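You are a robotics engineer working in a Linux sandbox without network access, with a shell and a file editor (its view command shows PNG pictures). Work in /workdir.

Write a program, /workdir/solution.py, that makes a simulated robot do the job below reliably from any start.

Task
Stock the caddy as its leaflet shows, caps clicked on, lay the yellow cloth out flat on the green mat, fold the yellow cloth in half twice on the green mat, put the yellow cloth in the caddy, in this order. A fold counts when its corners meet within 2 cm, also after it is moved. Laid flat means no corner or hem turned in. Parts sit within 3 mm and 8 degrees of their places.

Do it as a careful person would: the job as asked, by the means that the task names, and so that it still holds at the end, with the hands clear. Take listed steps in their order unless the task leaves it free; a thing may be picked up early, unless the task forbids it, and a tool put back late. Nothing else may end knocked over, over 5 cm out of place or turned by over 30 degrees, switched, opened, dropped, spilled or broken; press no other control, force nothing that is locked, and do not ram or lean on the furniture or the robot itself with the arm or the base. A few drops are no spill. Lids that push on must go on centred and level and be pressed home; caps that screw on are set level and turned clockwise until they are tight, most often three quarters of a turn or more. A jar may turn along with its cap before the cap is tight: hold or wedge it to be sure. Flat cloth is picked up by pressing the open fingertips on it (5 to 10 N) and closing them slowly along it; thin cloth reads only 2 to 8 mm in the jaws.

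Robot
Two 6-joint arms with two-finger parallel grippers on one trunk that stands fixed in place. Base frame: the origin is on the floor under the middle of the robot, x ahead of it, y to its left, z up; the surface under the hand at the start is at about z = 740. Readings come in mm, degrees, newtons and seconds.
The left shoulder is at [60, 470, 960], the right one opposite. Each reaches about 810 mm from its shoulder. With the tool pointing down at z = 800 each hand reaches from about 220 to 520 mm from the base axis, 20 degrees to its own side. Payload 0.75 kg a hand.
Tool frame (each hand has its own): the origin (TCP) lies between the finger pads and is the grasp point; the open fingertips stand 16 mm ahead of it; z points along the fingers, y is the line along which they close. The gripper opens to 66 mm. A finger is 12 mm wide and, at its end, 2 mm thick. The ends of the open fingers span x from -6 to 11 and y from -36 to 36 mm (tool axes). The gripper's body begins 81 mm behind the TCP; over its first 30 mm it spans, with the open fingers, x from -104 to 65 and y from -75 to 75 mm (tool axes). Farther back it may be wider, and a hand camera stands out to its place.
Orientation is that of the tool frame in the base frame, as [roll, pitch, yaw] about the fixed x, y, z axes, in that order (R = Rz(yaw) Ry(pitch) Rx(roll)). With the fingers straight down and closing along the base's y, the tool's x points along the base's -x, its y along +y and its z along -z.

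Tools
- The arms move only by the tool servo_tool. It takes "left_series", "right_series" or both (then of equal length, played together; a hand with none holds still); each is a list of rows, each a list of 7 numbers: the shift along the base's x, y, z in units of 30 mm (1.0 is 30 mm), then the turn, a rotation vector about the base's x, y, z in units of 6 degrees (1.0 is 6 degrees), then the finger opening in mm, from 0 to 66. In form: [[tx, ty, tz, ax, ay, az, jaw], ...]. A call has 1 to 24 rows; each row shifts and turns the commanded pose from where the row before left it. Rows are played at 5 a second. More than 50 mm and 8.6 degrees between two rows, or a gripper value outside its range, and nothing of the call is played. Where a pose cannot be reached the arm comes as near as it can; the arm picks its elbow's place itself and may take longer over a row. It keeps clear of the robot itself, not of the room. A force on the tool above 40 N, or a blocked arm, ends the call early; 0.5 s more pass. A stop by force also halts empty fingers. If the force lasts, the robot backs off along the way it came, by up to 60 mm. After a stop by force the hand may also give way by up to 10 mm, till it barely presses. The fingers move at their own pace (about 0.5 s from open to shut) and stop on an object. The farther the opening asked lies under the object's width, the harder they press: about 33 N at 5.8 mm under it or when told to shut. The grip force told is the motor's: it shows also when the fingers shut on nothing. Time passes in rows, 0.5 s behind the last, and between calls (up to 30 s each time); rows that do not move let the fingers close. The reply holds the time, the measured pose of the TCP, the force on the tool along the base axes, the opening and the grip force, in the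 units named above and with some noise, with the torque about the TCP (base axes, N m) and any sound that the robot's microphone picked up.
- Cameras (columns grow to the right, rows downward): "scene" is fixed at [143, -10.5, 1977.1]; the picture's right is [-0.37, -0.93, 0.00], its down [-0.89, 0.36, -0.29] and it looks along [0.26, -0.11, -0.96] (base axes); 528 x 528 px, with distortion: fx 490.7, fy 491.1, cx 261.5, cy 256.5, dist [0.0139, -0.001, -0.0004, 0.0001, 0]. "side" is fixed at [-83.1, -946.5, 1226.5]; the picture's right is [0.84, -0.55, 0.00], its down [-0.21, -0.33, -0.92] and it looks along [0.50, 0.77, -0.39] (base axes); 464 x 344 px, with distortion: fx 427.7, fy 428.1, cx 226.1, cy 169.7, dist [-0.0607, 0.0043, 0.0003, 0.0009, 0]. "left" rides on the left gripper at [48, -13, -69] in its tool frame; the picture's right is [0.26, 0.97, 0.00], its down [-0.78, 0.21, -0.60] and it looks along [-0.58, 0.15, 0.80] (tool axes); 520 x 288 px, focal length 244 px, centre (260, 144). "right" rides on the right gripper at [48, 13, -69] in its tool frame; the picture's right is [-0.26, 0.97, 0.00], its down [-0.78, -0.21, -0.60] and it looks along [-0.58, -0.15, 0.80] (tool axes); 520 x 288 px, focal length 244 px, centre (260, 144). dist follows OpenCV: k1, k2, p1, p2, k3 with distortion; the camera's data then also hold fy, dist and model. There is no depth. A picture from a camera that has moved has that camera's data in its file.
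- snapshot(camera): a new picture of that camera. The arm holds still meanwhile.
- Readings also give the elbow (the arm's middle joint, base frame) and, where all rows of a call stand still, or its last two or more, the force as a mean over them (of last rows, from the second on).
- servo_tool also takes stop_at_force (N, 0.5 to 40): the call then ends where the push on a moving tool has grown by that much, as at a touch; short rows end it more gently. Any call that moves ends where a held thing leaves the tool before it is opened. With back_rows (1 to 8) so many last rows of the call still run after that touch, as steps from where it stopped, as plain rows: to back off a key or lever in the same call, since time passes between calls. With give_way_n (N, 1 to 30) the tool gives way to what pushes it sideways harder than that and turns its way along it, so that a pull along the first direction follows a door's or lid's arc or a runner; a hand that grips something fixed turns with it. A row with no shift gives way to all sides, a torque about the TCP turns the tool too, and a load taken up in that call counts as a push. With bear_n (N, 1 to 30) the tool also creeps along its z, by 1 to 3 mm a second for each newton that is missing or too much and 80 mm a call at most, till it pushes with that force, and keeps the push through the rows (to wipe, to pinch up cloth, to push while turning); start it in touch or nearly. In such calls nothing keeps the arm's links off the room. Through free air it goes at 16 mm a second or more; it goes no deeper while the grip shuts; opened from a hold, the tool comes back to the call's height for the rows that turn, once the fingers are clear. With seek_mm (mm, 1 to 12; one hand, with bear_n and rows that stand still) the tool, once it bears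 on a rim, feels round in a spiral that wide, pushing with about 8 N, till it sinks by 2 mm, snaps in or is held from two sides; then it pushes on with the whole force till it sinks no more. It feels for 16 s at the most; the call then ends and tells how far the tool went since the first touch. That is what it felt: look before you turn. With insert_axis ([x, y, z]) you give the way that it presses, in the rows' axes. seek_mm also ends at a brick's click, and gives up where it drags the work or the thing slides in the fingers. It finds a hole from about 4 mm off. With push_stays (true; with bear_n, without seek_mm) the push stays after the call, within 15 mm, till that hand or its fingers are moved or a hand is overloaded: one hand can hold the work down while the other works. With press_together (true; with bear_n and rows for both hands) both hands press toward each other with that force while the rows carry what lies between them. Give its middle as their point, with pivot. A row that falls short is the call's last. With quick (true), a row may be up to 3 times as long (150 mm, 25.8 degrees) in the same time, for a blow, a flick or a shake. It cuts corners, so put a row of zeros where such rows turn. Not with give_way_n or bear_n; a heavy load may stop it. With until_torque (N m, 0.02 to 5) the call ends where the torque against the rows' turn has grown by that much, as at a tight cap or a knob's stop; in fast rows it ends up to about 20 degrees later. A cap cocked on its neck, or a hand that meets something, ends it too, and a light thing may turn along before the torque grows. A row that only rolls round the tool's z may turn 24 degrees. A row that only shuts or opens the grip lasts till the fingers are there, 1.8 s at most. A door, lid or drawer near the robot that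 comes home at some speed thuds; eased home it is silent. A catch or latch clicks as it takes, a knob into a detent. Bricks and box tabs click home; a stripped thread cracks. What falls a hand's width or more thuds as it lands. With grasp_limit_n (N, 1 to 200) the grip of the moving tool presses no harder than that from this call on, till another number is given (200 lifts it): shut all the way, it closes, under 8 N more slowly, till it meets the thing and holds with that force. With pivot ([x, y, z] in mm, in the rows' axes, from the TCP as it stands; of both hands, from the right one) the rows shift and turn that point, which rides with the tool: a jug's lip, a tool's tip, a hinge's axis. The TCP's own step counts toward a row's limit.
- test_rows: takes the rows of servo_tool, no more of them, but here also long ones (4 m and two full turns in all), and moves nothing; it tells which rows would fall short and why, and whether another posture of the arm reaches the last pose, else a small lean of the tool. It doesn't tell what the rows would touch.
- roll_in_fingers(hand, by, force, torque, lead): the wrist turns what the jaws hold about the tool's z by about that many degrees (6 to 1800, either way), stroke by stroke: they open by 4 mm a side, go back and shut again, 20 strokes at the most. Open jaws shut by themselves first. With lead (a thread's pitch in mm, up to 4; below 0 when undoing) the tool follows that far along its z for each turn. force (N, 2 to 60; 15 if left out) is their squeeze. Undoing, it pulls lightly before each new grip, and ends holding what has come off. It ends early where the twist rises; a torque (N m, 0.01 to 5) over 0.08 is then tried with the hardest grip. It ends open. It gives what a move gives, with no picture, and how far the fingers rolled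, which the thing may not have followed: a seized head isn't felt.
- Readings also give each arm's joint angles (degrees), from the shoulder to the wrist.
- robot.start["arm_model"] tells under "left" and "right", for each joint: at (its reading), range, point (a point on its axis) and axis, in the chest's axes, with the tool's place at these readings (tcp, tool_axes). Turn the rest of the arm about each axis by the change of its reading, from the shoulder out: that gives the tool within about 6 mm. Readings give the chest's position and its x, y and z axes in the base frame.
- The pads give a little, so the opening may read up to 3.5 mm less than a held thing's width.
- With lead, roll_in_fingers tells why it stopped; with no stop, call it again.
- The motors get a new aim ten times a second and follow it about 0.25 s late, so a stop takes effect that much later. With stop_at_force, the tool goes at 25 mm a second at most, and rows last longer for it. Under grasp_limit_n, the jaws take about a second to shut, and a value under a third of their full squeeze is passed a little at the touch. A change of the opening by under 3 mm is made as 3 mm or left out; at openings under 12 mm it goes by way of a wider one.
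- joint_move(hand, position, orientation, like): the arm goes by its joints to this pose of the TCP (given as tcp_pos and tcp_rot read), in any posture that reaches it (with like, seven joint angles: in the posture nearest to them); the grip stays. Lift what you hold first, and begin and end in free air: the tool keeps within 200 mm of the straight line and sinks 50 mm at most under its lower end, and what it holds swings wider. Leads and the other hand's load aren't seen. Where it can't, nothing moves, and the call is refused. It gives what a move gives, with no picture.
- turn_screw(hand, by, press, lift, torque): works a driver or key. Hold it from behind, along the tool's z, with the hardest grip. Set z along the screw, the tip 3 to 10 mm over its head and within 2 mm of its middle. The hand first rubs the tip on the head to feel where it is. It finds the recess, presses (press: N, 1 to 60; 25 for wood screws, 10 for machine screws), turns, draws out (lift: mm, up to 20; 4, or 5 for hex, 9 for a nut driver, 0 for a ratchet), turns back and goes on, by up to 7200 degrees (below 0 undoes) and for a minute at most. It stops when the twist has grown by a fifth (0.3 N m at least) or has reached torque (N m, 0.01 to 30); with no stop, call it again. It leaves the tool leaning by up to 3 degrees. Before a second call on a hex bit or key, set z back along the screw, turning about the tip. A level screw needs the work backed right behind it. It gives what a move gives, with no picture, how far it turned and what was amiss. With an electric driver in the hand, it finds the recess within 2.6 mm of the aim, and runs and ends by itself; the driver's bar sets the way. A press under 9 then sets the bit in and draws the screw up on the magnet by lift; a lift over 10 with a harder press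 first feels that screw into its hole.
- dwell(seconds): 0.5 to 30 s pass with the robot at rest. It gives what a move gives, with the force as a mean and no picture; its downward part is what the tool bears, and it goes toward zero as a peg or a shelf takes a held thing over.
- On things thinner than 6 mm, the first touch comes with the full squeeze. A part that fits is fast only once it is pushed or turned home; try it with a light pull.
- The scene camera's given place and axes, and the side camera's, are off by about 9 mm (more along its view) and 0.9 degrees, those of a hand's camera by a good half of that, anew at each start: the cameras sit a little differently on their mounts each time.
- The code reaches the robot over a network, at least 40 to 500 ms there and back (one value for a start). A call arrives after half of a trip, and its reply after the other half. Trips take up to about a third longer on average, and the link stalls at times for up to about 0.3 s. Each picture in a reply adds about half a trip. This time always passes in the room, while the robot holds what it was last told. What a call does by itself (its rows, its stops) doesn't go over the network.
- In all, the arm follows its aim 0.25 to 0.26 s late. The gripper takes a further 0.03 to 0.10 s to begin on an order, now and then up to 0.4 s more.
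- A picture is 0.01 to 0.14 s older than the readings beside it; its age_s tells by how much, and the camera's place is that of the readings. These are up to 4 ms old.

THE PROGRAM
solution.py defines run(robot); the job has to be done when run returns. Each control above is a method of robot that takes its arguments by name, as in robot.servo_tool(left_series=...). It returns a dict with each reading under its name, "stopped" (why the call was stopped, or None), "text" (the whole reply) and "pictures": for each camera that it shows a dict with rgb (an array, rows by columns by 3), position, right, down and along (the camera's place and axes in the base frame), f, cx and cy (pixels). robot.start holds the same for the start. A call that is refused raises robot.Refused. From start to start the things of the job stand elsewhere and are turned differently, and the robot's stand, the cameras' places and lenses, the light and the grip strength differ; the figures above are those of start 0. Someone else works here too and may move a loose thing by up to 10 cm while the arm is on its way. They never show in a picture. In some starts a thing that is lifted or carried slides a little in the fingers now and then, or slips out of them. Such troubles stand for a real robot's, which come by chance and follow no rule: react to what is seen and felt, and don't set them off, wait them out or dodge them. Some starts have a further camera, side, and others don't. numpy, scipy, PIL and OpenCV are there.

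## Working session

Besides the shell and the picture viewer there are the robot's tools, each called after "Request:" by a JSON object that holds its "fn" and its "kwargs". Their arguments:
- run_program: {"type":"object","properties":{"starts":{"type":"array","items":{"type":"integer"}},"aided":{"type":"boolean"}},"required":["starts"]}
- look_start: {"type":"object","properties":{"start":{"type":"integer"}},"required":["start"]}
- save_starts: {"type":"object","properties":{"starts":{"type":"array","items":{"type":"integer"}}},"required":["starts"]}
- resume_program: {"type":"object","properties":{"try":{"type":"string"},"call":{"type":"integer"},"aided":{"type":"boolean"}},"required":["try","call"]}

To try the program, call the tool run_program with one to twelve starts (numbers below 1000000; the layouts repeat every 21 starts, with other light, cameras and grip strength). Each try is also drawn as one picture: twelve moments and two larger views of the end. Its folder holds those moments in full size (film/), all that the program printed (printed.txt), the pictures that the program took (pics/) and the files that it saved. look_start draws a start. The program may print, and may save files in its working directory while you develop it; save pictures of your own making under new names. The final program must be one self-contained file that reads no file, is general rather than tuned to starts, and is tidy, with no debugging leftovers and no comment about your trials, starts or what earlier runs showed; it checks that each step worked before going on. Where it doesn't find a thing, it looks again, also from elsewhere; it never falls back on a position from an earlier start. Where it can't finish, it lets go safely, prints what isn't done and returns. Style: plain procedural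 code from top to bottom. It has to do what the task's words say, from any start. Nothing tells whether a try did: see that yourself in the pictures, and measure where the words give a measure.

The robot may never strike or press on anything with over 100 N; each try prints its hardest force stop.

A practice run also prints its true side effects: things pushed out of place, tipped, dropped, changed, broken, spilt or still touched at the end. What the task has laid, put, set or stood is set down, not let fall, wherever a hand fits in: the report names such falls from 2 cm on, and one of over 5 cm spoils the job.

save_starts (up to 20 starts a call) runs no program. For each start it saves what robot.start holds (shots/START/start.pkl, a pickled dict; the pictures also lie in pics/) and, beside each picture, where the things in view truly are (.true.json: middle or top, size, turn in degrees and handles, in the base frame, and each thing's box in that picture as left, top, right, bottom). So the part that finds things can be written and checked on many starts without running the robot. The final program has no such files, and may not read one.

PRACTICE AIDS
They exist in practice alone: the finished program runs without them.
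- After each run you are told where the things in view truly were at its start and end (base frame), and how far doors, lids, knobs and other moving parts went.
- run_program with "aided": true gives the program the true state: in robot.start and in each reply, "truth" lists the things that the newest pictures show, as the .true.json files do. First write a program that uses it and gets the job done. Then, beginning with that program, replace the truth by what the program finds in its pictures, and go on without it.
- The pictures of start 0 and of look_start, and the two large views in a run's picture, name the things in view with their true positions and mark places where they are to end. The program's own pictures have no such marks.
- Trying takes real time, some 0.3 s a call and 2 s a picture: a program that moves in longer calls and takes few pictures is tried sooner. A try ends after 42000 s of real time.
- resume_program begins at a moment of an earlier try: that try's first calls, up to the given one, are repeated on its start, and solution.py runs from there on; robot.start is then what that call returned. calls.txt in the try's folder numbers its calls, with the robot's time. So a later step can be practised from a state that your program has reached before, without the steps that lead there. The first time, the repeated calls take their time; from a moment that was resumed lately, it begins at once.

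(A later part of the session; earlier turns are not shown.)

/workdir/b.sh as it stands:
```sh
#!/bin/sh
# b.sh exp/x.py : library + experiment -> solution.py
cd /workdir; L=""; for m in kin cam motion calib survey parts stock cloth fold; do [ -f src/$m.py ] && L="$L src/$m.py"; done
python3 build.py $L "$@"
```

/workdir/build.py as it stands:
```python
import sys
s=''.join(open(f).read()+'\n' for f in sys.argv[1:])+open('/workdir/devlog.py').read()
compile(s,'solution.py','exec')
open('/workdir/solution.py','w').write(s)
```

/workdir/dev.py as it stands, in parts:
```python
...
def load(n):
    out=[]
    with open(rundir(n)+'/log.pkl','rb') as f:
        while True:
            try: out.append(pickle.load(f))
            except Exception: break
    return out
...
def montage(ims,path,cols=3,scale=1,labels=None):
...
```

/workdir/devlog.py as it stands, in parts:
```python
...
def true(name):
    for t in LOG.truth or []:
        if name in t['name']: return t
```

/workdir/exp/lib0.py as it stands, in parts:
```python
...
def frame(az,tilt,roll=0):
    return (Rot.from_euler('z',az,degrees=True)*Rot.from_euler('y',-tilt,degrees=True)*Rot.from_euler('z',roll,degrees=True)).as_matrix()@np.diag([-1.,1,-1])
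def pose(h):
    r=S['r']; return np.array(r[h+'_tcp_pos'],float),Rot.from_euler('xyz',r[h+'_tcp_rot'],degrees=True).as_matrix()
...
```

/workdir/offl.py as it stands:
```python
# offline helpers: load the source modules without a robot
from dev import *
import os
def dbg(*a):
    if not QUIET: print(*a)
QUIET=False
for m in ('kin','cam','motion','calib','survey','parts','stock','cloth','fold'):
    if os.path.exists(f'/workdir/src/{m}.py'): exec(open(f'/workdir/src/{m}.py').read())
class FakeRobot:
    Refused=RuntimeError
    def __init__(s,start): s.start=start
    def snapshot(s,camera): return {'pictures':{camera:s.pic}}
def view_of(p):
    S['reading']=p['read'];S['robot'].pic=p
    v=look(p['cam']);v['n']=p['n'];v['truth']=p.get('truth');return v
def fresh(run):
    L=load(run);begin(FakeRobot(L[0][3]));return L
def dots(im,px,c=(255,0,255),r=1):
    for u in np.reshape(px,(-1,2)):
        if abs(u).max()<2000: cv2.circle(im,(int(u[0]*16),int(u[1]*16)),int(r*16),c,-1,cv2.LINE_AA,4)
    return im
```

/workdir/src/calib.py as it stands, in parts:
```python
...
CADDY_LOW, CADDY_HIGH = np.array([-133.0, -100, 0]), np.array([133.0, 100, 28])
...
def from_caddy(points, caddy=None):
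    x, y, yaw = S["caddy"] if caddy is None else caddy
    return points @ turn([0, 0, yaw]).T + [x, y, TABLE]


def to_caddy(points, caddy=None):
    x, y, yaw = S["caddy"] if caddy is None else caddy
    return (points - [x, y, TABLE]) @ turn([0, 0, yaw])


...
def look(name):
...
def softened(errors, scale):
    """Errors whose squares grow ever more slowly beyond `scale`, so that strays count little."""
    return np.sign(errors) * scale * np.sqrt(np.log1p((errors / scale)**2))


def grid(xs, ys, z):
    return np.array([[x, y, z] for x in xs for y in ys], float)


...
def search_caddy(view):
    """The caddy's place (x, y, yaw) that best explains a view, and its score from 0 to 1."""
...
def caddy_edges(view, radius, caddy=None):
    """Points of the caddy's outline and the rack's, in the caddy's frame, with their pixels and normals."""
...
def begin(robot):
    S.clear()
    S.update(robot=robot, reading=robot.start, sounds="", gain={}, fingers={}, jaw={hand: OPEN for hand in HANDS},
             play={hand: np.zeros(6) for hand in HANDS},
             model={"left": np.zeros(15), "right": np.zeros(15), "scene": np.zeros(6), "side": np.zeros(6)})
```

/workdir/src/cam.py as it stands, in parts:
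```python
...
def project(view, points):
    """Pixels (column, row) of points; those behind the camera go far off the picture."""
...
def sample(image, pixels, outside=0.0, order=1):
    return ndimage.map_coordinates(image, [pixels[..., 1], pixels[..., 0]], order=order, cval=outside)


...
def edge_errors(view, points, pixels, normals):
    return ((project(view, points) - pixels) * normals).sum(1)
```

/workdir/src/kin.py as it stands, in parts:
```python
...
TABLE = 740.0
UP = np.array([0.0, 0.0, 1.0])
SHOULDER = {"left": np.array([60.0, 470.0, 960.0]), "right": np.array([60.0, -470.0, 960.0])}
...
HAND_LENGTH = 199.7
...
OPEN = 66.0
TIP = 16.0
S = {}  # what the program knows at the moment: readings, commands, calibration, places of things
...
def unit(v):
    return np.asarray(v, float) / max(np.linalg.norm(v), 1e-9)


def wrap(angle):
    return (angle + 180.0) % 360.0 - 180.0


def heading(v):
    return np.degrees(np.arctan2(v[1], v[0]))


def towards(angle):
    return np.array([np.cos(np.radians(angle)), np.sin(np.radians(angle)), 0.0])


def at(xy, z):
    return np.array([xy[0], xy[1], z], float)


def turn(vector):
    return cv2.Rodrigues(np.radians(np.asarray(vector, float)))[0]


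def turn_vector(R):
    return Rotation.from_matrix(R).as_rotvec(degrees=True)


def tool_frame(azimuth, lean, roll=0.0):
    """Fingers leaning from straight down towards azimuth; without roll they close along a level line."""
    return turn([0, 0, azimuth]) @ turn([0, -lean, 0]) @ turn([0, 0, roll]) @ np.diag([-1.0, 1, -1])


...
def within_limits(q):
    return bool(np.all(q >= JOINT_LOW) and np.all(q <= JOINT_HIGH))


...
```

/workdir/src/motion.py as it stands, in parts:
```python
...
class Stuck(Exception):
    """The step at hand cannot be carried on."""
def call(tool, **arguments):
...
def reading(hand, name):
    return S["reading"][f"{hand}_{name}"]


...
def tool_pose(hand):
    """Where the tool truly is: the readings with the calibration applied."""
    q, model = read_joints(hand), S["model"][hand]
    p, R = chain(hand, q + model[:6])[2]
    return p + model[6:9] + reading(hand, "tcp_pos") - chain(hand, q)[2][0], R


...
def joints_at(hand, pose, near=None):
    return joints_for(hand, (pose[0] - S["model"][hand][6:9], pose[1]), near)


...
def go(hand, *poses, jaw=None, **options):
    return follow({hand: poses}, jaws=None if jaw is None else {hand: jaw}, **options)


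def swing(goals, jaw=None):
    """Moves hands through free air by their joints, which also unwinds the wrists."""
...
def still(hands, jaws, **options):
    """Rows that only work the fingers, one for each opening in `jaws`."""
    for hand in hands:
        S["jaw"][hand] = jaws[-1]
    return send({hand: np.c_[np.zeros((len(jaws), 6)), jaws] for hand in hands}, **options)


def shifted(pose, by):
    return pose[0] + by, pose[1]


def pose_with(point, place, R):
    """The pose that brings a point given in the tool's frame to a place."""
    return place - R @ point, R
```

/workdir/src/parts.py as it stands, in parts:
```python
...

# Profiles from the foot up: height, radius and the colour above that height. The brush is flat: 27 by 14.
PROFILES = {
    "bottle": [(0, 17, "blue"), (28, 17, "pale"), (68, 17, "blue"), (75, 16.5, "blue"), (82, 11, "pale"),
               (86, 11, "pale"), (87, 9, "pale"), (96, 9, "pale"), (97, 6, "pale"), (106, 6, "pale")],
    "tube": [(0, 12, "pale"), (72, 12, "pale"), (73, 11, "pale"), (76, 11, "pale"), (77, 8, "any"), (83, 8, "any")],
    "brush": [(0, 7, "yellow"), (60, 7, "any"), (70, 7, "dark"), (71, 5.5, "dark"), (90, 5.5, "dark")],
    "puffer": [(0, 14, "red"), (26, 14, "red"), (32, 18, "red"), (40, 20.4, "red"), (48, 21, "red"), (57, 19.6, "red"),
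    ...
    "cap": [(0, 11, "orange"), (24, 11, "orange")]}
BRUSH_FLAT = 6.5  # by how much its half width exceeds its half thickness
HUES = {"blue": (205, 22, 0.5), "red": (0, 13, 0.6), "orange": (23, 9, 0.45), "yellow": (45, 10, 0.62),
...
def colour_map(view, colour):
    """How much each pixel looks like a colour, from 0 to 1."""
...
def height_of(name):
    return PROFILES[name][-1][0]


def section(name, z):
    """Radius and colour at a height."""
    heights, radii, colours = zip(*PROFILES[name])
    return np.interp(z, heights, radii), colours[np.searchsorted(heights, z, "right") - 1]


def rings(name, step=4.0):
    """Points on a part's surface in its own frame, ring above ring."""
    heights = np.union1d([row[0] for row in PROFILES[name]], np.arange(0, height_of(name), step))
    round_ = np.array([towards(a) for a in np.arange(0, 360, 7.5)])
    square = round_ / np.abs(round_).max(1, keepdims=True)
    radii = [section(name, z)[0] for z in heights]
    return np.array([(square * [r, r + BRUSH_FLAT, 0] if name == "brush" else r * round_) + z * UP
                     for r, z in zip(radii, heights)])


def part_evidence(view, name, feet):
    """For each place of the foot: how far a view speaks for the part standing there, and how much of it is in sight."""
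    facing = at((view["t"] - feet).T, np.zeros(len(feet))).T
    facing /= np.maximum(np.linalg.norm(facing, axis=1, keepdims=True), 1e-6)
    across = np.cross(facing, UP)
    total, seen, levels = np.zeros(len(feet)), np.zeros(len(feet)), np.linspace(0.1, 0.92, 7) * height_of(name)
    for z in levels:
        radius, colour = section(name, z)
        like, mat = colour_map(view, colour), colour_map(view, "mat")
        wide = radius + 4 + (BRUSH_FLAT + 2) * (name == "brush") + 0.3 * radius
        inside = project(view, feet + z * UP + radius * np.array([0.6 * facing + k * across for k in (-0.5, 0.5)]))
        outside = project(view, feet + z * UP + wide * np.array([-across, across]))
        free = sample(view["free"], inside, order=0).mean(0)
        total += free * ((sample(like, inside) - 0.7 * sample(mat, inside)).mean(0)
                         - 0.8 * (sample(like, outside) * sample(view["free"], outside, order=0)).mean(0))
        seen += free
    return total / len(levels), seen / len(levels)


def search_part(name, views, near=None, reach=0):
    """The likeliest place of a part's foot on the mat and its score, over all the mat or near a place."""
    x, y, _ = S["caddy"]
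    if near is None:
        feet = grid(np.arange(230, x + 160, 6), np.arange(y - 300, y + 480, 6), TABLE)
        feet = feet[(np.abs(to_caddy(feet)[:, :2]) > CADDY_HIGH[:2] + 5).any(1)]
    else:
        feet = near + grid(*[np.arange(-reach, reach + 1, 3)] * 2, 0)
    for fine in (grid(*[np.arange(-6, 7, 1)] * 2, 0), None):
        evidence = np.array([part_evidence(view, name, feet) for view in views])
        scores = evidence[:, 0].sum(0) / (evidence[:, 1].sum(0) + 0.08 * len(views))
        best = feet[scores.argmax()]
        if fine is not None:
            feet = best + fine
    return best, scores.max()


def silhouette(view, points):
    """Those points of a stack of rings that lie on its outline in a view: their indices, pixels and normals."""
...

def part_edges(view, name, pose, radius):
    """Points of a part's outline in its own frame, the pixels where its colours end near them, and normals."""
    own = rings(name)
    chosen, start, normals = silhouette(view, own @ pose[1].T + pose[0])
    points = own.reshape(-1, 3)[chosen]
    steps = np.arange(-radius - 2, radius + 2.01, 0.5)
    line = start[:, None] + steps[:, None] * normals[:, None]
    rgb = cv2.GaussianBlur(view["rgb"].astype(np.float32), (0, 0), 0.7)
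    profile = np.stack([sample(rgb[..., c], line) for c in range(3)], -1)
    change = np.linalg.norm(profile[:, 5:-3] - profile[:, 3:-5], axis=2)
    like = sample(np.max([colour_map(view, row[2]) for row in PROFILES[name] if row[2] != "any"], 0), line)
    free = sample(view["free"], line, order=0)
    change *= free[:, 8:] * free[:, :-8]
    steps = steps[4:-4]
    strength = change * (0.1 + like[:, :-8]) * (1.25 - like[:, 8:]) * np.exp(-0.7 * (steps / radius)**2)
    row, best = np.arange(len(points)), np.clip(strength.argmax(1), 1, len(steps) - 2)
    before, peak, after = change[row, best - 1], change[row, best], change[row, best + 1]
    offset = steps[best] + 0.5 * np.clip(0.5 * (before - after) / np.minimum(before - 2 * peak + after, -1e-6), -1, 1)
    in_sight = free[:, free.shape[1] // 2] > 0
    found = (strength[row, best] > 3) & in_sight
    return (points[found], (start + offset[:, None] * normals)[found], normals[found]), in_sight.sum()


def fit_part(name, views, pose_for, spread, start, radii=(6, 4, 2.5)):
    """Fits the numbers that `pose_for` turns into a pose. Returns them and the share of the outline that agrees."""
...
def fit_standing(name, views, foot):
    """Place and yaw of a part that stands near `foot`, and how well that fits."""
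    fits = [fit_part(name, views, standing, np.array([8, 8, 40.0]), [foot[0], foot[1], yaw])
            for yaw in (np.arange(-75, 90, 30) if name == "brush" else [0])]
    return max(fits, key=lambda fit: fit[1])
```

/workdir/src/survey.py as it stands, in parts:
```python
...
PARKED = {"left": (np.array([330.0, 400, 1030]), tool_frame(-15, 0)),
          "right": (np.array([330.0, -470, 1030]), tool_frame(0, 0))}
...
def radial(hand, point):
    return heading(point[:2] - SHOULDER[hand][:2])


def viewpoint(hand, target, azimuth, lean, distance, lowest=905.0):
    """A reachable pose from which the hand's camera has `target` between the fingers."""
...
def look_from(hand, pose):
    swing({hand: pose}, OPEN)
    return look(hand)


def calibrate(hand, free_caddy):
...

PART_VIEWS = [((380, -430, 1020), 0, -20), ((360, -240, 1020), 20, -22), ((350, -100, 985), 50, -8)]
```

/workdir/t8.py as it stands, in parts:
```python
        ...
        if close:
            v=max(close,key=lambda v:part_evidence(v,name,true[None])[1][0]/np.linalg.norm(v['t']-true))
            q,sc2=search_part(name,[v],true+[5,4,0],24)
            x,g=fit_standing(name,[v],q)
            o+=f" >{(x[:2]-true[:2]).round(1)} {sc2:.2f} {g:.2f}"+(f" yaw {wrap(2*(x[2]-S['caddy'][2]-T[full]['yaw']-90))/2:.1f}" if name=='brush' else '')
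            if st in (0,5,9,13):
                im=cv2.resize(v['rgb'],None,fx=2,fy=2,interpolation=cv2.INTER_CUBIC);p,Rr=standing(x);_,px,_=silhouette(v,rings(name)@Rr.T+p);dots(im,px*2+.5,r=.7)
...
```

View /workdir/v/a.jpg

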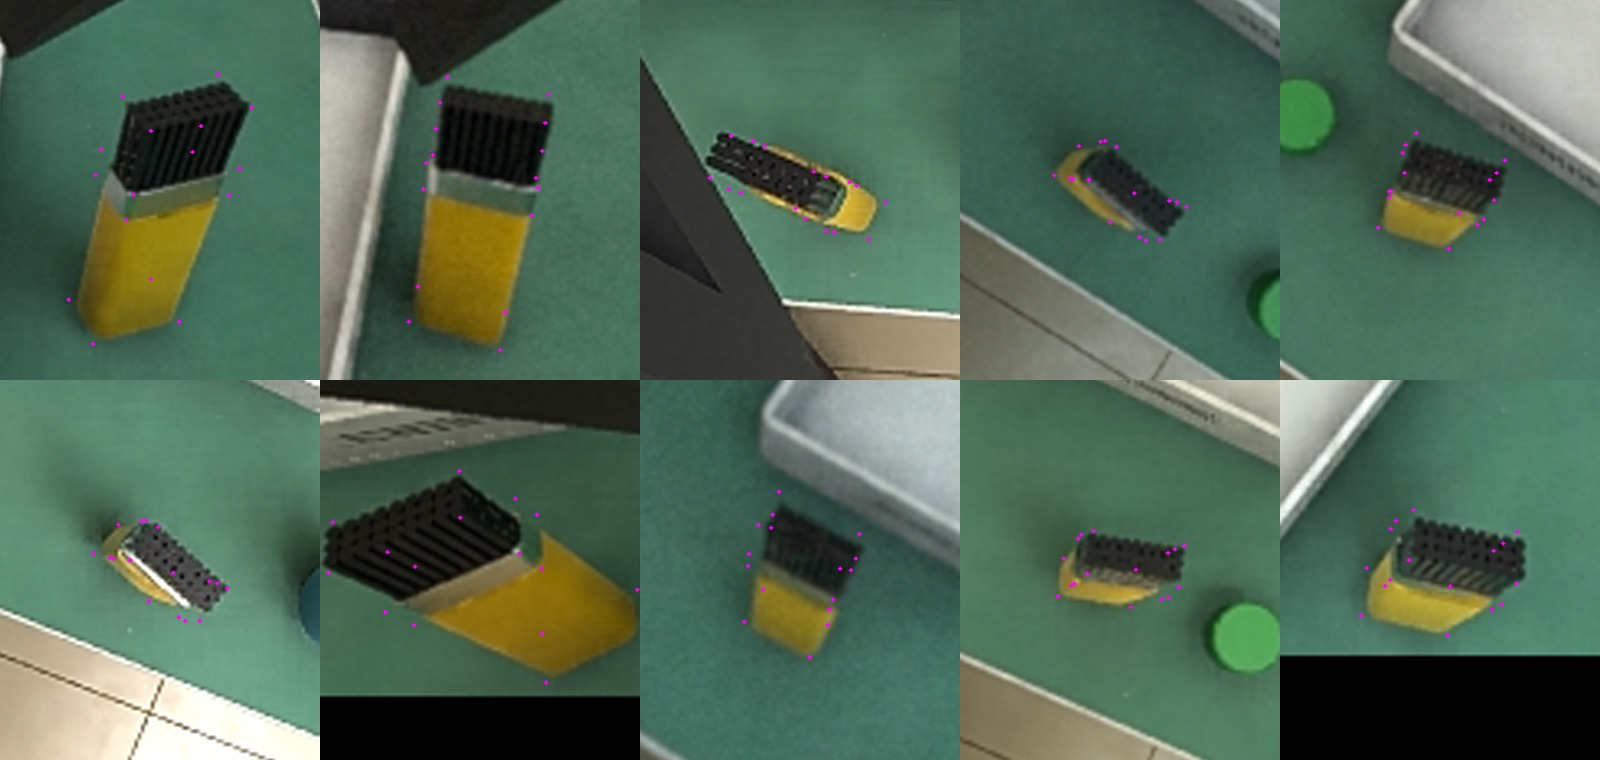

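```bash
cd /workdir && python3 - <<'E'
s=open('src/parts.py').read()
s=s.replace('''"brush": [(0, 7, "yellow"), (60, 7, "any"), (70, 7, "dark"), (71, 5.5, "dark"), (90, 5.5, "dark")],''','''"brush": [(0, 7, "yellow"), (30, 7, "yellow"), (58, 5, "any"), (67, 5, "dark"), (68, 4.2, "dark"), (90, 4.2, "dark")],''')
s=s.replace('BRUSH_FLAT = 6.5  # by how much its half width exceeds its half thickness','BRUSH_HALF_WIDTH = 12.6')
s=s.replace("The brush is flat: 27 by 14.","For the flat brush, half its thickness.")
s=s.replace("square = round_ / np.abs(round_).max(1, keepdims=True)","square = round_ / np.linalg.norm(round_, 5, axis=1, keepdims=True)")
s=s.replace("[r, r + BRUSH_FLAT, 0]","[r, BRUSH_HALF_WIDTH, 0]")
s=s.replace('wide = radius + 4 + (BRUSH_FLAT + 2) * (name == "brush") + 0.3 * radius','wide = 1.3 * (BRUSH_HALF_WIDTH if name == "brush" else radius) + 4')
old=s[s.index("def part_edges"):s.index("    steps = np.arange(-radius - 2")]
new='''def colour_borders(view, name, pose, own):
    """Points on the near side of a part where one colour meets another: as `silhouette`, with the colour inside."""
    out = []
    for below, above in zip(PROFILES[name], PROFILES[name][1:]):
        if below[2] != above[2] and above[1] > 4.6:
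            ring = own[own[:, 0, 2] == above[0]][0]
            placed = ring @ pose[1].T + pose[0]
            outward = np.cross(np.roll(placed, -1, 0) - np.roll(placed, 1, 0), pose[1][:, 2])
            near = np.flatnonzero([unit(n) @ unit(view["t"] - p) > 0.25 for n, p in zip(outward, placed)])
            way, colour = (-1, above[2]) if below[2] in ("pale", "any") else (1, below[2])
            for k in near:
                before, here, after, up = project(view, np.array([placed[k - 1], placed[k], placed[(k + 1) % len(ring)],
                                                                  placed[k] + way * pose[1][:, 2]]))
                normal = unit((after - before)[::-1] * [1, -1])
                out.append((ring[k], here, normal * np.sign(normal @ (up - here)), colour))
    return out


def part_edges(view, name, pose, radius):
    """Points of a part's edges in its own frame with the pixels found for them and normals; and how many were sought."""
    own = rings(name)
    chosen, start, normals = silhouette(view, own @ pose[1].T + pose[0])
    sought = [(point, pixel, normal, section(name, point[2])[1])
              for point, pixel, normal in zip(own.reshape(-1, 3)[chosen], start, normals)]
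    points, start, normals, colours = map(np.array, zip(*sought, *colour_borders(view, name, pose, own)))
'''
s=s.replace(old,new)
s=s.replace('''    like = sample(np.max([colour_map(view, row[2]) for row in PROFILES[name] if row[2] != "any"], 0), line)
''','''    like = np.zeros(line.shape[:2])
    for colour in set(colours):
        like[colours == colour] = sample(colour_map(view, colour), line[colours == colour])
''')
s=s.replace('''    return total / len(levels), seen / len(levels)''','''    ground = project(view, feet + 30 * np.array([-across, across, facing]))
    total += 0.25 * seen * (sample(colour_map(view, "mat"), ground).max(0) - 1)
    return total / len(levels), seen / len(levels)''')
s=s.replace("grid(np.arange(230, x + 160, 6)","grid(np.arange(245, x + 160, 6)")
open('src/parts.py','w').write(s)
E
python3 - <<'E'
s=open('/workdir/t8.py').read()
s=s.replace("""            v=max(close,key=lambda v:part_evidence(v,name,true[None])[1][0]/np.linalg.norm(v['t']-true))
""","""            vs=sorted(close,key=lambda v:-part_evidence(v,name,true[None])[1][0]**4/np.linalg.norm(v['t']-true));v=vs[0]
            vs=[v,max(R+Lv,key=lambda v:part_evidence(v,name,true[None])[1][0]**4/np.linalg.norm(v['t']-true))]
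""").replace("search_part(name,[v],","search_part(name,vs,").replace("fit_standing(name,[v],q)","fit_standing(name,vs,q)").replace("if st in (0,5,9,13):","if name=='brush':")
open('/workdir/t8.py','w').write(s)
E
python3 t8.py
```

```text
0 4.7 bottle [ 0. -2.] 0.47 >[-0.9 -0.5] 0.69 0.87 | tube [-2. -3.] 0.74 >[-0.8 -0.7] 0.92 0.87 | brush [0. 4.] 0.67 >[-0.1  0.3] 0.67 0.93 yaw -4.2 | puffer [1. 1.] 0.74 >[0.9 0.6] 0.84 0.84 | cap [-3. -6.] 0.78 >[-1.5 -0.8] 0.93 0.92 | lid [-0.  2.] 0.61 >[-0.5  1.7] 0.83 0.87
1 4.9 bottle [ 3. -0.] 0.48 >[ 0.2 -1. ] 0.64 0.66 | tube [ 1. -4.] 0.63 >[-0.3 -0.5] 0.93 0.94 | brush [-0. -0.] 0.67 >[-0.3 -0.3] 0.80 0.92 yaw 0.5 | puffer [ 0. -0.] 0.50 >[-0.8 -1.6] 0.87 0.96 | cap [-0.  1.] 0.79 >[ 0.2 -0.9] 0.93 0.85 | lid [ 1. -1.] 0.67 >[-0.6 -0.7] 0.92 0.83
5 5.5 bottle [ -63. -394.] 0.20 >[-0.9 -1.7] 0.63 0.88 | tube [-2. -3.] 0.60 >[-0.9 -2. ] 0.93 0.87 | brush [-0.  0.] 0.64 >[-0.2 -1.6] 0.87 0.80 yaw -2.3 | puffer [ 0. -0.] 0.74 >[ 0.3 -1.2] 0.84 0.95 | cap [-1.  1.] 0.66 >[-0.7 -1.3] 0.93 0.96 | lid [ 2. -1.] 0.68 >[-0.6 -3.1] 0.93 0.94
8 5.1 bottle [ 1. -0.] 0.54 >[ 0.1 -0.2] 0.63 0.81 | tube [2. 3.] 0.38 >[0.6 0.9] 0.56 0.84 | brush [1. 6.] 0.48 >[0.5 0.1] 0.46 0.87 yaw -0.5 | puffer [-1. -1.] 0.67 >[ 0.1 -1.8] 0.85 0.97 | cap [ 0. -1.] 0.69 >[ 0.1 -0.2] 0.87 1.00 | lid [1. 1.] 0.76 >[ 0.1 -1.6] 0.82 0.89
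9 4.8 bottle [-0. -2.] 0.48 >[ 0.3 -1.1] 0.80 0.92 | tube [2. 0.] 0.70 >[-0.4 -0. ] 0.93 0.98 | brush [-0.  1.] 0.62 >[0.  0.3] 0.73 0.88 yaw 5.6 | puffer [-2.  4.] 0.59 >[ 0.3 -0.8] 0.79 1.00 | cap [-0.  3.] 0.79 >[ 0.1 -0.4] 0.93 0.87 | lid [1. 2.] 0.52 >[ 0.5 -0.7] 0.80 0.97
11 3.5 bottle [1. 2.] 0.41 | tube [-2.  1.] 0.69 | brush [-1.  3.] 0.64 | puffer [ 1. -1.] 0.64 | cap [-0. -0.] 0.81 | lid [1. 2.] 0.53
13 5.0 bottle [ 4. -1.] 0.41 >[-1.6 -0.4] 0.55 0.55 | tube [-3. -2.] 0.81 >[-0.2 -1.6] 0.93 0.88 | brush [-2.  4.] 0.68 >[-0.4 -0.4] 0.93 0.82 yaw -4.8 | puffer [ 1. -1.] 0.70 >[ 1.  -1.3] 0.84 0.97 | cap [ 0. -0.] 0.78 >[ 0.3 -1.1] 0.91 0.96 | lid [2. 1.] 0.57 >[0.3 0.1] 0.90 0.79
17 4.9 bottle [-1. -0.] 0.69 >[-1.1 -1.3] 0.85 0.85 | tube [ 3. -0.] 0.81 >[-1.2 -0.7] 0.92 0.88 | brush [-2. -1.] 0.67 >[-1.2 -0.7] 0.93 0.80 yaw -4.9 | puffer [-1. -1.] 0.60 >[ 0.2 -1.9] 0.87 0.98 | cap [ 0. -1.] 0.85 >[ 1.4 -1. ] 0.93 0.94 | lid [1. 1.] 0.46 >[-0.5 -0.8] 0.69 0.95
```

```bash
cd /workdir && cat > exp/e4.py <<'E'
import pickle
def run(robot):
    begin(robot)
    swing(PARKED, OPEN)
    S["caddy"], score = search_caddy(look("scene"))
    calibrate("right", 1)
    swing({"right": PARKED["right"]})
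    calibrate("left", 0)
    out=[]
    for roll in (0,90,-90):
        lp=(np.array([400,70,1000.]),tool_frame(-90+roll,0))
        swing({"left":lp},26)
        rp=viewpoint("right",lp[0]+[0,0,30],90,40,240)
        v=look_from("right",rp); out.append((v,tool_pose("left")))
    pickle.dump((out,S["model"],S["caddy"]),open("fing.pkl","wb"))
E
./b.sh exp/e4.py
```

```text
(no output)
```

Request:
{"fn": "run_program", "kwargs": {"starts": [1], "aided": true}}

```text
start 1: the program ran to its end; ended at 51 s after 32 calls; force stops 0; side effects: none; picture: runs/006_start1/film.png
truly, at the start (base frame, mm): blue spray bottle middle [412.0, -444.0, 793.0], turned 9.0 degrees; swab tube middle [510.0, -413.0, 781.0], turned 136.0 degrees; yellow dusting brush middle [323.0, -205.0, 785.0], turned -73.0 degrees; red air puffer middle [404.0, 41.0, 796.0], turned -85.0 degrees; orange spray cap middle [329.0, -28.0, 752.0], turned -75.0 degrees; green swab lid middle [328.0, -149.0, 748.0], turned 165.0 degrees; yellow cloth middle [509.0, -32.0, 756.0], its own corners [[458.0, 3.0, 741.0], [438.0, -77.0, 749.0], [621.0, -75.0, 741.0], [522.0, 33.0, 741.0]], 27% lying open; green mat top [574.0, 16.0, 740.0], turned -90.0 degrees; caddy top [471.0, -260.0, 744.0], turned -90.0 degrees; white cleaning caddy middle [500.0, -260.0, 754.0], turned -90.0 degrees
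truly, at the end (base frame, mm): blue spray bottle middle [412.0, -444.0, 793.0], turned 9.0 degrees; swab tube middle [510.0, -413.0, 781.0], turned 136.0 degrees; yellow dusting brush middle [323.0, -205.0, 785.0], turned -73.0 degrees; red air puffer middle [404.0, 41.0, 796.0], turned -85.0 degrees; orange spray cap middle [329.0, -28.0, 752.0], turned -75.0 degrees; green swab lid middle [328.0, -149.0, 748.0], turned 165.0 degrees; yellow cloth middle [509.0, -32.0, 756.0], its own corners [[458.0, 3.0, 741.0], [438.0, -77.0, 749.0], [621.0, -75.0, 741.0], [522.0, 33.0, 741.0]], 27% lying open; green mat top [574.0, 16.0, 740.0], turned -90.0 degrees; caddy top [471.0, -260.0, 744.0], turned -90.0 degrees; white cleaning caddy middle [500.0, -260.0, 754.0], turned -90.0 degrees; caddy leaflet middle [750.0, -194.0, 873.0], turned -90.0 degrees
```

```bash
cd /workdir && cat runs/006_start1/dbg.txt && cat > t10.py <<'E'
from offl import *
import pickle
out,model,caddy=pickle.load(open('runs/006_start1/fing.pkl','rb'))
ims=[]
for k,(v,(p,R)) in enumerate(out):
    print((v['t']-p)@R)
    A,Z=np.meshgrid(np.arange(-110,110,.4),np.arange(-150,30,.4))
    P=np.dstack([A,A*0+18*np.sign(((v['t']-p)@R)[1]),Z]) if k==0 else np.dstack([A,A*0,Z])
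    if abs(((v['t']-p)@R)[0])>abs(((v['t']-p)@R)[1]): P=np.dstack([A*0+5,A,Z])
    else: P=np.dstack([A,A*0+15*np.sign(((v['t']-p)@R)[1]),Z])
    px=project(v,P@R.T+p)
    im=np.dstack([sample(v['rgb'][...,c].astype(float),px) for c in range(3)]);im=(255*(im/255)**.6).astype(np.uint8)
    im[::25,::25]=(255,0,255);im[375,::3]=(0,255,255);im[::3,275]=(0,255,255)
    ims.append(im)
montage(ims,'v/a.jpg',3,1)
E
python3 t10.py
```

```text
[14 16s] calib right [-0.   0.1 -0.4  2.1  2.8  0.5 -0.  -0.  -3.1  0.1  0.3  0.1  0.8 -0.9  6.9] [ 488.  -253.5    0.4] [188 198 158 147 138 174] [190 198 158 147 139 184] [1.0, 0.98, 1.02]
[23 31s] calib left [-0.5  0.2 -0.2  4.   3.   3.8 -9.  -2.9 -0.9  0.1  0.2 -0.7 -2.5  1.1 -3.4] [ 488.  -253.5    0.4] [176 168 171 170] [176 168 172 170] [0.98, 0.99, 1.03]
[-222.62  -37.93  -79.66]
[  34.76 -225.34  -85.85]
[-39.42 218.15 -93.07]
```

View /workdir/v/a.jpg

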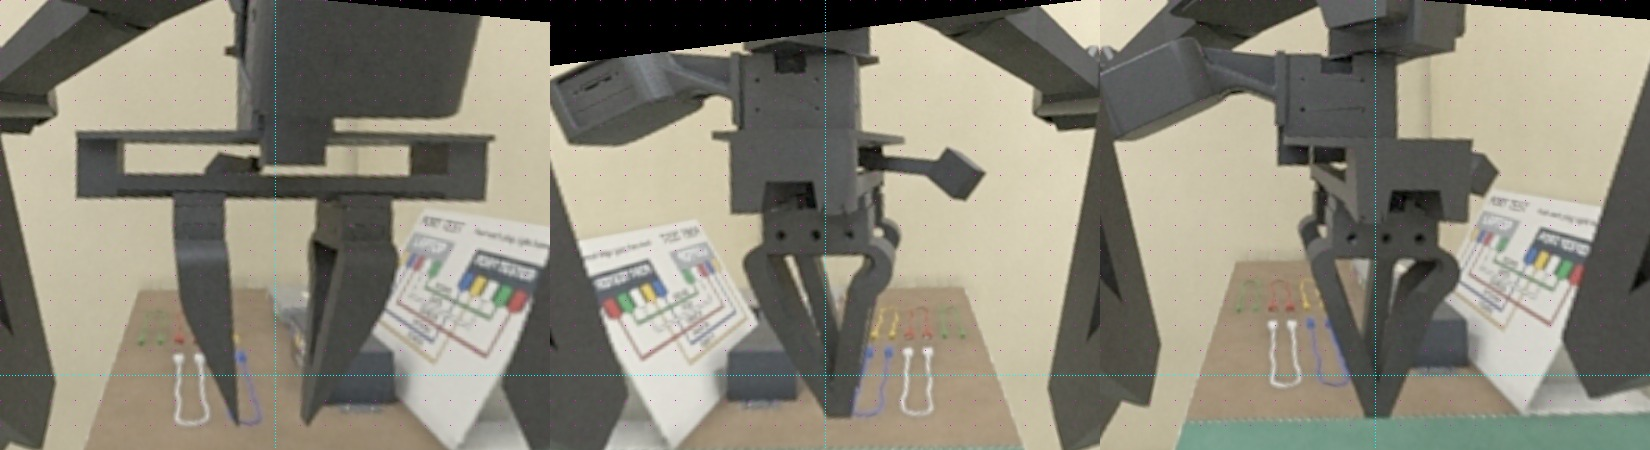

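```bash
cd /workdir
python3 - <<'E'
s=open('/workdir/src/survey.py').read()
s=s[:s.index("PART_VIEWS")]
open('/workdir/src/survey.py','w').write(s.rstrip()+"\n")
E
cat > src/stock.py <<'E'

# ---------------------------------------------------------------- stocking the caddy

HOLES = {"bottle": (101, 69.3), "tube": (101, 21.5), "brush": (101, -20.1), "puffer": (101, -67.5)}
CLOSES = {"lid": "tube", "cap": "bottle"}
SEAT_HEIGHT = {"bottle": 4, "tube": 4, "brush": 4, "puffer": 4, "lid": 76, "cap": 90}  # of the foot, over the mat
ENTRY_HEIGHT = {"bottle": 26, "tube": 26, "brush": 26, "puffer": 26, "lid": 87, "cap": 110}
GRIP_HEIGHT = {"bottle": 60, "tube": 60, "brush": 62, "puffer": 50, "lid": 10, "cap": 12}
GRIP_FORCE = {"bottle": 25, "tube": 20, "brush": 25, "puffer": 15, "lid": 15, "cap": 15}
PAD = np.array([4.0, 0, 8])  # the middle of the pads, in the tool's frame
CARRY_HEIGHT = 122.0
PART_VIEWS = {"right": [((380, -430, 1020), 0, -20), ((360, -240, 1020), 20, -22), ((350, -100, 985), 50, -8)],
              "left": [((335, 90, 1010), -45, -22)]}


def seat_of(name):
    return from_caddy(np.array([*HOLES[CLOSES.get(name, name)], SEAT_HEIGHT[name]], float))


def grip_width(name, across=0):
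    if name == "brush":
        return 2 * (section(name, 50)[0] if across else BRUSH_HALF_WIDTH)
    return 2 * section(name, GRIP_HEIGHT[name])[0]


def gripper_points(opening):
    """Points all over the gripper, in the tool's frame."""
    points = [[x, side * (opening / 2 + share * min(2 + 0.48 * d, 23)), TIP - d]
              for d in range(0, 85, 4) for x in np.linspace(max(-0.42 * d, -29), min(10 + 0.27 * d, 27), 3 + d // 10)
              for side in (-1, 1) for share in (0.1, 1)]
    blocks = [grid(np.linspace(-32, 22, 5), np.linspace(-76, 76, 13), z) for z in (-68, -97)]
    blocks += [grid(np.linspace(35, 66, 3), np.linspace(-5, 28, 3), z) for z in (-66, -90)]
    blocks += [grid(np.linspace(-106, -40, 5), np.linspace(-48, 48, 7), z) for z in (-92, -135)]
    return np.vstack([points, *blocks])


def clearance(points, but=None):
    """The least distance from these points to the caddy, its leaflet and the parts."""
    local = to_caddy(points)
    gaps = [np.max(np.abs(local) - CADDY_HIGH, 1), S["leaflet"] + 0.3 * local[:, 2] - points[:, 0]]
    for name, foot in S["feet"].items():
        if name != but:
            heights, radii, _ = zip(*PROFILES[name])
            z = points[:, 2] - foot[2]
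            radius = BRUSH_HALF_WIDTH if name == "brush" else np.interp(z, heights, radii)
            gaps.append(np.maximum(np.linalg.norm((points - foot)[:, :2], axis=1) - radius, z - heights[-1]))
    return np.min(gaps)


def strain(hand, pose):
    """How awkward a pose is for an arm: 0 when easy, over 100 when out of the question."""
    q = joints_at(hand, pose)
    span = np.linalg.norm(pose[0] - HAND_LENGTH * pose[1][:, 2] - SHOULDER[hand] - S["model"][hand][6:9])
    return (200 * (not within_limits(q) or span > 594) + max(0, span - 560) / 4 + max(0, 30 - abs(q[4]))
            + max(0, abs(q[3]) - 40) / 4 + max(0, abs(q[5]) - 110) / 4)


def would_reach(hand, poses):
    last, rows = tool_pose(hand), []
    for pose in poses:
        rows.append([*((pose[0] - last[0]) / 30).tolist(), *(turn_vector(pose[1] @ last[1].T) / 6).tolist(), OPEN])
        last = pose
    return not any("fall short" in key for key in call("test_rows", **{hand + "_series": rows}))


def grip_pose(name, foot, azimuth, lean):
    return pose_with(PAD, foot + GRIP_HEIGHT[name] * UP, tool_frame(azimuth, lean))


def grip_cost(name, foot, azimuth, lean, opening, rise):
    pose = grip_pose(name, foot, azimuth, lean)
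    points = gripper_points(opening) @ pose[1].T + pose[0]
    on_cloth = np.linalg.norm(points[points[:, 2] < TABLE + 35, None, :2] - S["heap"][:, :2], axis=2)
    return (max(strain("right", pose), strain("right", shifted(pose, rise * UP)))
            + 4 * max(0, 7 - clearance(points, name)) + max(0, 12 - np.min(on_cloth, initial=99))
            + abs(wrap(azimuth - radial("right", foot))) / 40)


def plan_grips(name, foot, yaw):
    """Ways to carry a part to its seat, best first: lean, azimuth at the pick, azimuth at the seat, width held."""
    seat, plans = seat_of(name), []
    for lean in (0, 8, 14, 20, 26, 32, 38, 44):
        if name == "brush":
            pairs = [(yaw + k + flip, S["caddy"][2] + k, grip_width(name, k)) for k in (0, 90, -90) for flip in (-180, 0, 180)]
        else:
            azimuth = min(range(-45, 91, 15), key=lambda a: grip_cost(name, seat, a, lean, grip_width(name) + 6, 50))
            pairs = [(a, azimuth, grip_width(name)) for a in radial("right", foot) + np.arange(-90, 91, 15)]
        plans += [(grip_cost(name, foot, pick, lean, width + 16, CARRY_HEIGHT) + abs(lean - 18) / 6
                   + grip_cost(name, seat, place, lean, width + 6, 50), lean, pick, place, width)
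                  for pick, place, width in pairs]
    dbg("plans", [np.round(p, 1).tolist() for p in sorted(plans)[:2]])
    return [plan[1:] for plan in sorted(plans) if plan[0] < 200]


def note_heap(views):
    """Notes where on the mat the crumpled cloth lies."""
    places = grid(np.arange(250, 720, 10), S["caddy"][1] + np.arange(-200, 520, 10), TABLE + 4)
    free = np.array([sample(view["free"], project(view, places), order=0) for view in views])
    cloth = np.array([sample(colour_map(view, "cloth"), project(view, places)) for view in views])
    S["heap"] = places[(cloth * free).sum(0) > 0.75 * free.sum(0) + 0.2]


def note_parts(views):
    for name in PROFILES:
        if name not in S["seated"]:
            foot, score = search_part(name, views)
            dbg("seen", name, foot, round(score, 2))
            S["feet"].pop(name, None)
            if score > 0.25:
                S["feet"][name] = foot
    note_heap(views)


def survey(hand):
    return [look_from(hand, (np.array(place, float), tool_frame(azimuth, lean))) for place, azimuth, lean in PART_VIEWS[hand]]


def rise(hand, z):
    pose = tool_pose(hand)
    if pose[0][2] < z:
        go(hand, (at(pose[0], z), pose[1]))


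def descend(hand, pose, stages):
    """Comes down on a pose in stages, each of which puts right what the last one missed."""
    for height in stages:
        if not go(hand, shifted(pose, height * UP), step=26):
            return False
    return True


def pick_part(name):
    """Takes a standing part. Returns its pose in the tool's frame and the yaw it is to get, or None."""
    foot = S["feet"][name]
    middle = foot + height_of(name) / 2 * UP
    first = look_from("right", viewpoint("right", middle, radial("right", foot), 5, 200, 890))
    foot, score = search_part(name, [first], foot, 120)
    x, fit = fit_standing(name, [first], foot)
    dbg("first", name, x, round(score, 2), round(fit, 2))
    if score < 0.25 or fit < 0.4:
        return None
    foot = S["feet"][name] = at(x, TABLE)
    for lean, azimuth, place, width in plan_grips(name, foot, x[2])[:8]:
        grip = grip_pose(name, foot, azimuth, lean)
        above = shifted(grip, (height_of(name) + 32 - GRIP_HEIGHT[name]) * UP)
        high = at(grip[0], max(890, above[0][2])), grip[1]
        if would_reach("right", [high, grip]):
            break
    else:
        raise Stuck(f"the {name} is out of reach")
    swing({"right": high})
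    go("right", above, above)
    second = look("right")
    (x2, fit), yaw = fit_part(name, [second], standing, np.array([8, 8, 10.0]), x, (14, 8, 4, 2.5)), x[2]
    x, both = fit_part(name, [first, second], standing, np.array([8, 8, 10.0]), x2, (4, 2.5))
    dbg("second", x2, round(fit, 2), x, round(both, 2), lean, round(azimuth), place)
    if fit < 0.4:
        return None
    if name == "brush":
        azimuth += x[2] - yaw
    grip = grip_pose(name, at(x, TABLE), azimuth, lean)
    S["jaw"]["right"] = min(width + 16, OPEN)
    if not descend("right", grip, (30, 12, 0)):
        return None
    dbg("off", tool_pose("right")[0] - grip[0])
    still(["right"], [0], grasp_limit_n=GRIP_FORCE[name])
    dbg("width", reading("right", "gripper_width"), reading("right", "grasp_force"))
    if abs(reading("right", "gripper_width") - width + 1.5) > 7:
        still(["right"], [min(width + 16, OPEN)])
        return None
    p, R = tool_pose("right")
    yaw = x[2] if name == "brush" else azimuth
    held = (at(x, TABLE) - p) @ R * [1, 0, 1], R.T @ turn([0, 0, yaw])
    return held, yaw + place - azimuth


def tool_for(held, foot, yaw):
    return pose_with(held[0], foot, turn([0, 0, yaw]) @ held[1].T)


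def held_pose(held):
    p, R = tool_pose("right")
    return p + R @ held[0], R @ held[1]


def refit_caddy(view, radii=(8, 4, 2.5)):
    """Follows the caddy by its outline in one view. Returns the number of edge points that agree."""
    caddy = S["caddy"].copy()
    for radius in radii:
        points, pixels, normals = caddy_edges(view, radius, caddy)
        caddy = least_squares(lambda c: np.r_[softened(edge_errors(view, from_caddy(points, c), pixels, normals), radius / 4),
                                              (c - S["caddy"]) / [4, 4, 0.7]], caddy).x
    agreeing = (np.abs(edge_errors(view, from_caddy(points, caddy), pixels, normals)) < 1.2).sum()
    dbg("caddy", caddy - S["caddy"], agreeing, len(points))
    if agreeing > 30:
        S["caddy"] = caddy
    return agreeing


def set_part(name, held, yaw):
    """Carries the held part to its seat and sets it in."""
    S["feet"].pop(name)
    seat = seat_of(name)
    start = tool_pose("right")
    look("right")
    carry = TABLE + CARRY_HEIGHT
    go("right", shifted(start, (carry - held_pose(held)[0][2]) * UP), step=30)
    look("right")
    before = tool_for(held, at(seat - 45 * towards(heading(seat_of("tube") - from_caddy(np.zeros(3)))), carry), yaw)
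    go("right", before, before, step=30)
    refit_caddy(look("right"))
    seat = seat_of(name)
    entry = tool_for(held, at(seat, TABLE + ENTRY_HEIGHT[name]), yaw)
    go("right", (at(entry[0], max(before[0][2], entry[0][2] + 25)), entry[1]), shifted(entry, 25 * UP), step=30)
    descend("right", entry, (12,))
    look("right")
    descend("right", entry, (4,))
    dbg("entry off", tool_pose("right")[0] - entry[0])
    S["sounds"] = ""
    still(["right"], [0] * 4, bear_n=12, seek_mm=5, insert_axis=[0, 0, -1])
    dbg({k: v for k, v in S["reading"].items() if k not in ("text", "truth") and not any(w in k for w in ("joint", "chest", "left", "elbow"))})
    dbg("seat off", held_pose(held)[0] - seat, S["sounds"])
    look("right")
    still(["right"], [reading("right", "gripper_width") + 8])
    S["play"]["right"] = np.zeros(6)
    go("right", shifted(tool_pose("right"), (height_of(name) - GRIP_HEIGHT[name] + 25) * UP), step=20)
    S["feet"][name] = seat
    S["seated"].append(name)
    look("right")


def prepare(robot):
    begin(robot)
    S.update(feet={}, seated=[])
    swing(PARKED, OPEN)
    S["caddy"], score = search_caddy(look("scene"))
    views = calibrate("right", 1)[0] + survey("right")
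    swing({"right": PARKED["right"]})
    views += calibrate("left", 0)[0] + survey("left")
    swing({"left": PARKED["left"]})
    S["leaflet"] = S["caddy"][0] + 158
    note_parts(views)
E
cat > exp/e5.py <<'E'
def run(robot):
    prepare(robot)
    for name in PROFILES:
        for attempt in range(2):
            rise("right", 890)
            got = pick_part(name)
            if got:
                set_part(name, *got)
                break
        dbg("TRUE", [(t["name"][-8:], t["centre"], t.get("tilt")) for t in LOG.truth if name in t["name"] and "centre" in t and "leaflet" not in t["name"]])
    rise("right", 890)
    look_from("right", viewpoint("right", seat_of("brush") + 50 * UP, 10, 15, 260))
E
./b.sh exp/e5.py && python3 - <<'E'
from offl import *
import pickle,time
for st in (0,5,9,11,13):
    fresh(f'runs/005_start{st}')
    R,Lv,close,sc,T,s=pickle.load(open(f'/tmp/sv{st}.pkl','rb'));S.update(s);S.update(feet={},seated=[],leaflet=S['caddy'][0]+158)
    _d=dbg;dbg=lambda *a:None;note_parts(R+Lv);dbg=_d
    print(st,len(S['heap']))
    for n in PROFILES:
        if n in S['feet']:
            t=time.time();plan_grips(n,S['feet'][n],15);S['feet'][n]=seat_of(n)
print(time.time()-t)
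E
```

```text
seen bottle [ 388.   -454.06  740.  ] 0.47
seen tube [ 333.   -460.06  740.  ] 0.74
seen brush [ 283.   -245.06  740.  ] 0.67
seen puffer [ 354.   -148.06  740.  ] 0.74
seen lid [ 284.   -333.06  740.  ] 0.61
seen cap [ 294.   -517.06  740.  ] 0.78
0 192
plans [[2.0, 14.0, 47.8, 30.0, 34.0], [3.9, 20.0, 47.8, 30.0, 34.0]]
plans [[2.5, 20.0, -57.9, 45.0, 24.0], [2.5, 20.0, 62.1, 45.0, 24.0]]
plans [[3.7, 20.0, 105.0, 90.2, 11.1], [4.0, 14.0, 105.0, 90.2, 11.1]]
plans [[1.5, 14.0, 47.6, 45.0, 41.4], [1.9, 14.0, 32.6, 45.0, 41.4]]
plans [[15.9, 14.0, -58.6, 60.0, 26.0], [15.9, 14.0, 121.4, 60.0, 26.0]]
plans [[16.7, 32.0, 18.6, 45.0, 22.0], [17.1, 20.0, -101.4, 30.0, 22.0]]
seen bottle [ 253.   -365.48  740.  ] 0.2
seen tube [ 462.   -431.48  740.  ] 0.6
seen brush [ 328.   -215.48  740.  ] 0.64
seen puffer [509.   -94.48 740.  ] 0.74
seen lid [ 372.   -410.48  740.  ] 0.68
seen cap [331.   -87.48 740.  ] 0.66
5 204
plans [[1.3, 14.0, 20.5, 15.0, 24.0], [1.3, 14.0, -9.5, 15.0, 24.0]]
plans [[5.7, 20.0, 105.0, 88.2, 11.1], [5.9, 26.0, 105.0, 88.2, 11.1]]
plans [[1.1, 20.0, 39.9, 45.0, 41.4], [1.5, 20.0, 24.9, 45.0, 41.4]]
plans [[13.4, 14.0, 85.8, 60.0, 26.0], [14.5, 20.0, 85.8, 60.0, 26.0]]
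plans [[2.1, 20.0, 9.7, 30.0, 22.0], [2.1, 20.0, 99.7, 30.0, 22.0]]
seen bottle [394.   22.3 740. ] 0.48
seen tube [ 387.  -438.7  740. ] 0.7
seen brush [ 297.  -291.7  740. ] 0.62
seen puffer [260.   11.3 740. ] 0.59
seen lid [ 301.  -346.7  740. ] 0.52
seen cap [293.  -73.7 740. ] 0.79
9 216
plans [[0.4, 20.0, 55.8, 30.0, 34.0], [0.8, 20.0, 40.8, 30.0, 34.0]]
plans [[2.3, 14.0, -39.5, 45.0, 24.0], [2.3, 14.0, 50.5, 45.0, 24.0]]
plans [[4.5, 20.0, 105.0, 90.2, 11.1], [6.3, 14.0, 105.0, 90.2, 11.1]]
plans [[1.1, 20.0, 67.4, 45.0, 41.4], [1.4, 14.0, 67.4, 45.0, 41.4]]
plans [[15.9, 14.0, 117.1, 60.0, 26.0], [15.9, 14.0, -62.9, 60.0, 26.0]]
plans [[8.3, 20.0, 14.5, 30.0, 22.0], [8.6, 20.0, -0.5, 30.0, 22.0]]
seen bottle [447.    72.91 740.  ] 0.41
seen tube [ 307.   -294.09  740.  ] 0.69
seen brush [ 333.   -154.09  740.  ] 0.64
seen puffer [301.   -88.09 740.  ] 0.64
seen lid [ 389.   -374.09  740.  ] 0.53
seen cap [ 390.   -324.09  740.  ] 0.81
11 195
plans [[4.8, 38.0, 39.5, 15.0, 34.0], [4.8, 38.0, 69.5, 15.0, 34.0]]
plans [[5.0, 20.0, -24.5, 45.0, 24.0], [5.0, 20.0, 95.5, 45.0, 24.0]]
plans [[8.9, 26.0, 105.0, 89.9, 11.1], [10.1, 20.0, 105.0, 89.9, 11.1]]
plans [[1.2, 14.0, 57.7, 45.0, 41.4], [1.6, 14.0, 42.7, 45.0, 41.4]]
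plans [[18.8, 20.0, 91.3, 60.0, 26.0], [19.1, 20.0, 76.3, 60.0, 26.0]]
plans [[18.9, 32.0, 113.9, 30.0, 22.0], [18.9, 32.0, -66.1, 30.0, 22.0]]
seen bottle [505.    30.49 740.  ] 0.41
seen tube [ 318.   -225.51  740.  ] 0.81
seen brush [ 416.   -399.51  740.  ] 0.68
seen puffer [379.   -83.51 740.  ] 0.7
seen lid [ 370.   -414.51  740.  ] 0.57
seen cap [ 312.   -281.51  740.  ] 0.78
13 253
plans [[6.5, 38.0, 33.4, 0.0, 34.0], [6.5, 38.0, 63.4, 0.0, 34.0]]
plans [[2.2, 20.0, 88.5, 45.0, 24.0], [2.2, 20.0, -1.5, 45.0, 24.0]]
plans [[5.3, 14.0, -75.0, 89.6, 11.1], [5.3, 14.0, 285.0, 89.6, 11.1]]
plans [[1.4, 14.0, 50.5, 45.0, 41.4], [1.5, 20.0, 35.5, 45.0, 41.4]]
plans [[10.6, 14.0, -64.9, 60.0, 26.0], [10.6, 14.0, 85.1, 60.0, 26.0]]
plans [[11.9, 20.0, -38.2, 30.0, 22.0], [13.2, 14.0, -38.2, 30.0, 22.0]]
0.48488450050354004
```

```bash
cd /workdir && sed -i 's/        if name != but:/        if name not in (but, CLOSES.get(but)):/' src/stock.py && ./b.sh exp/e5.py
```

```text
(no output)
```

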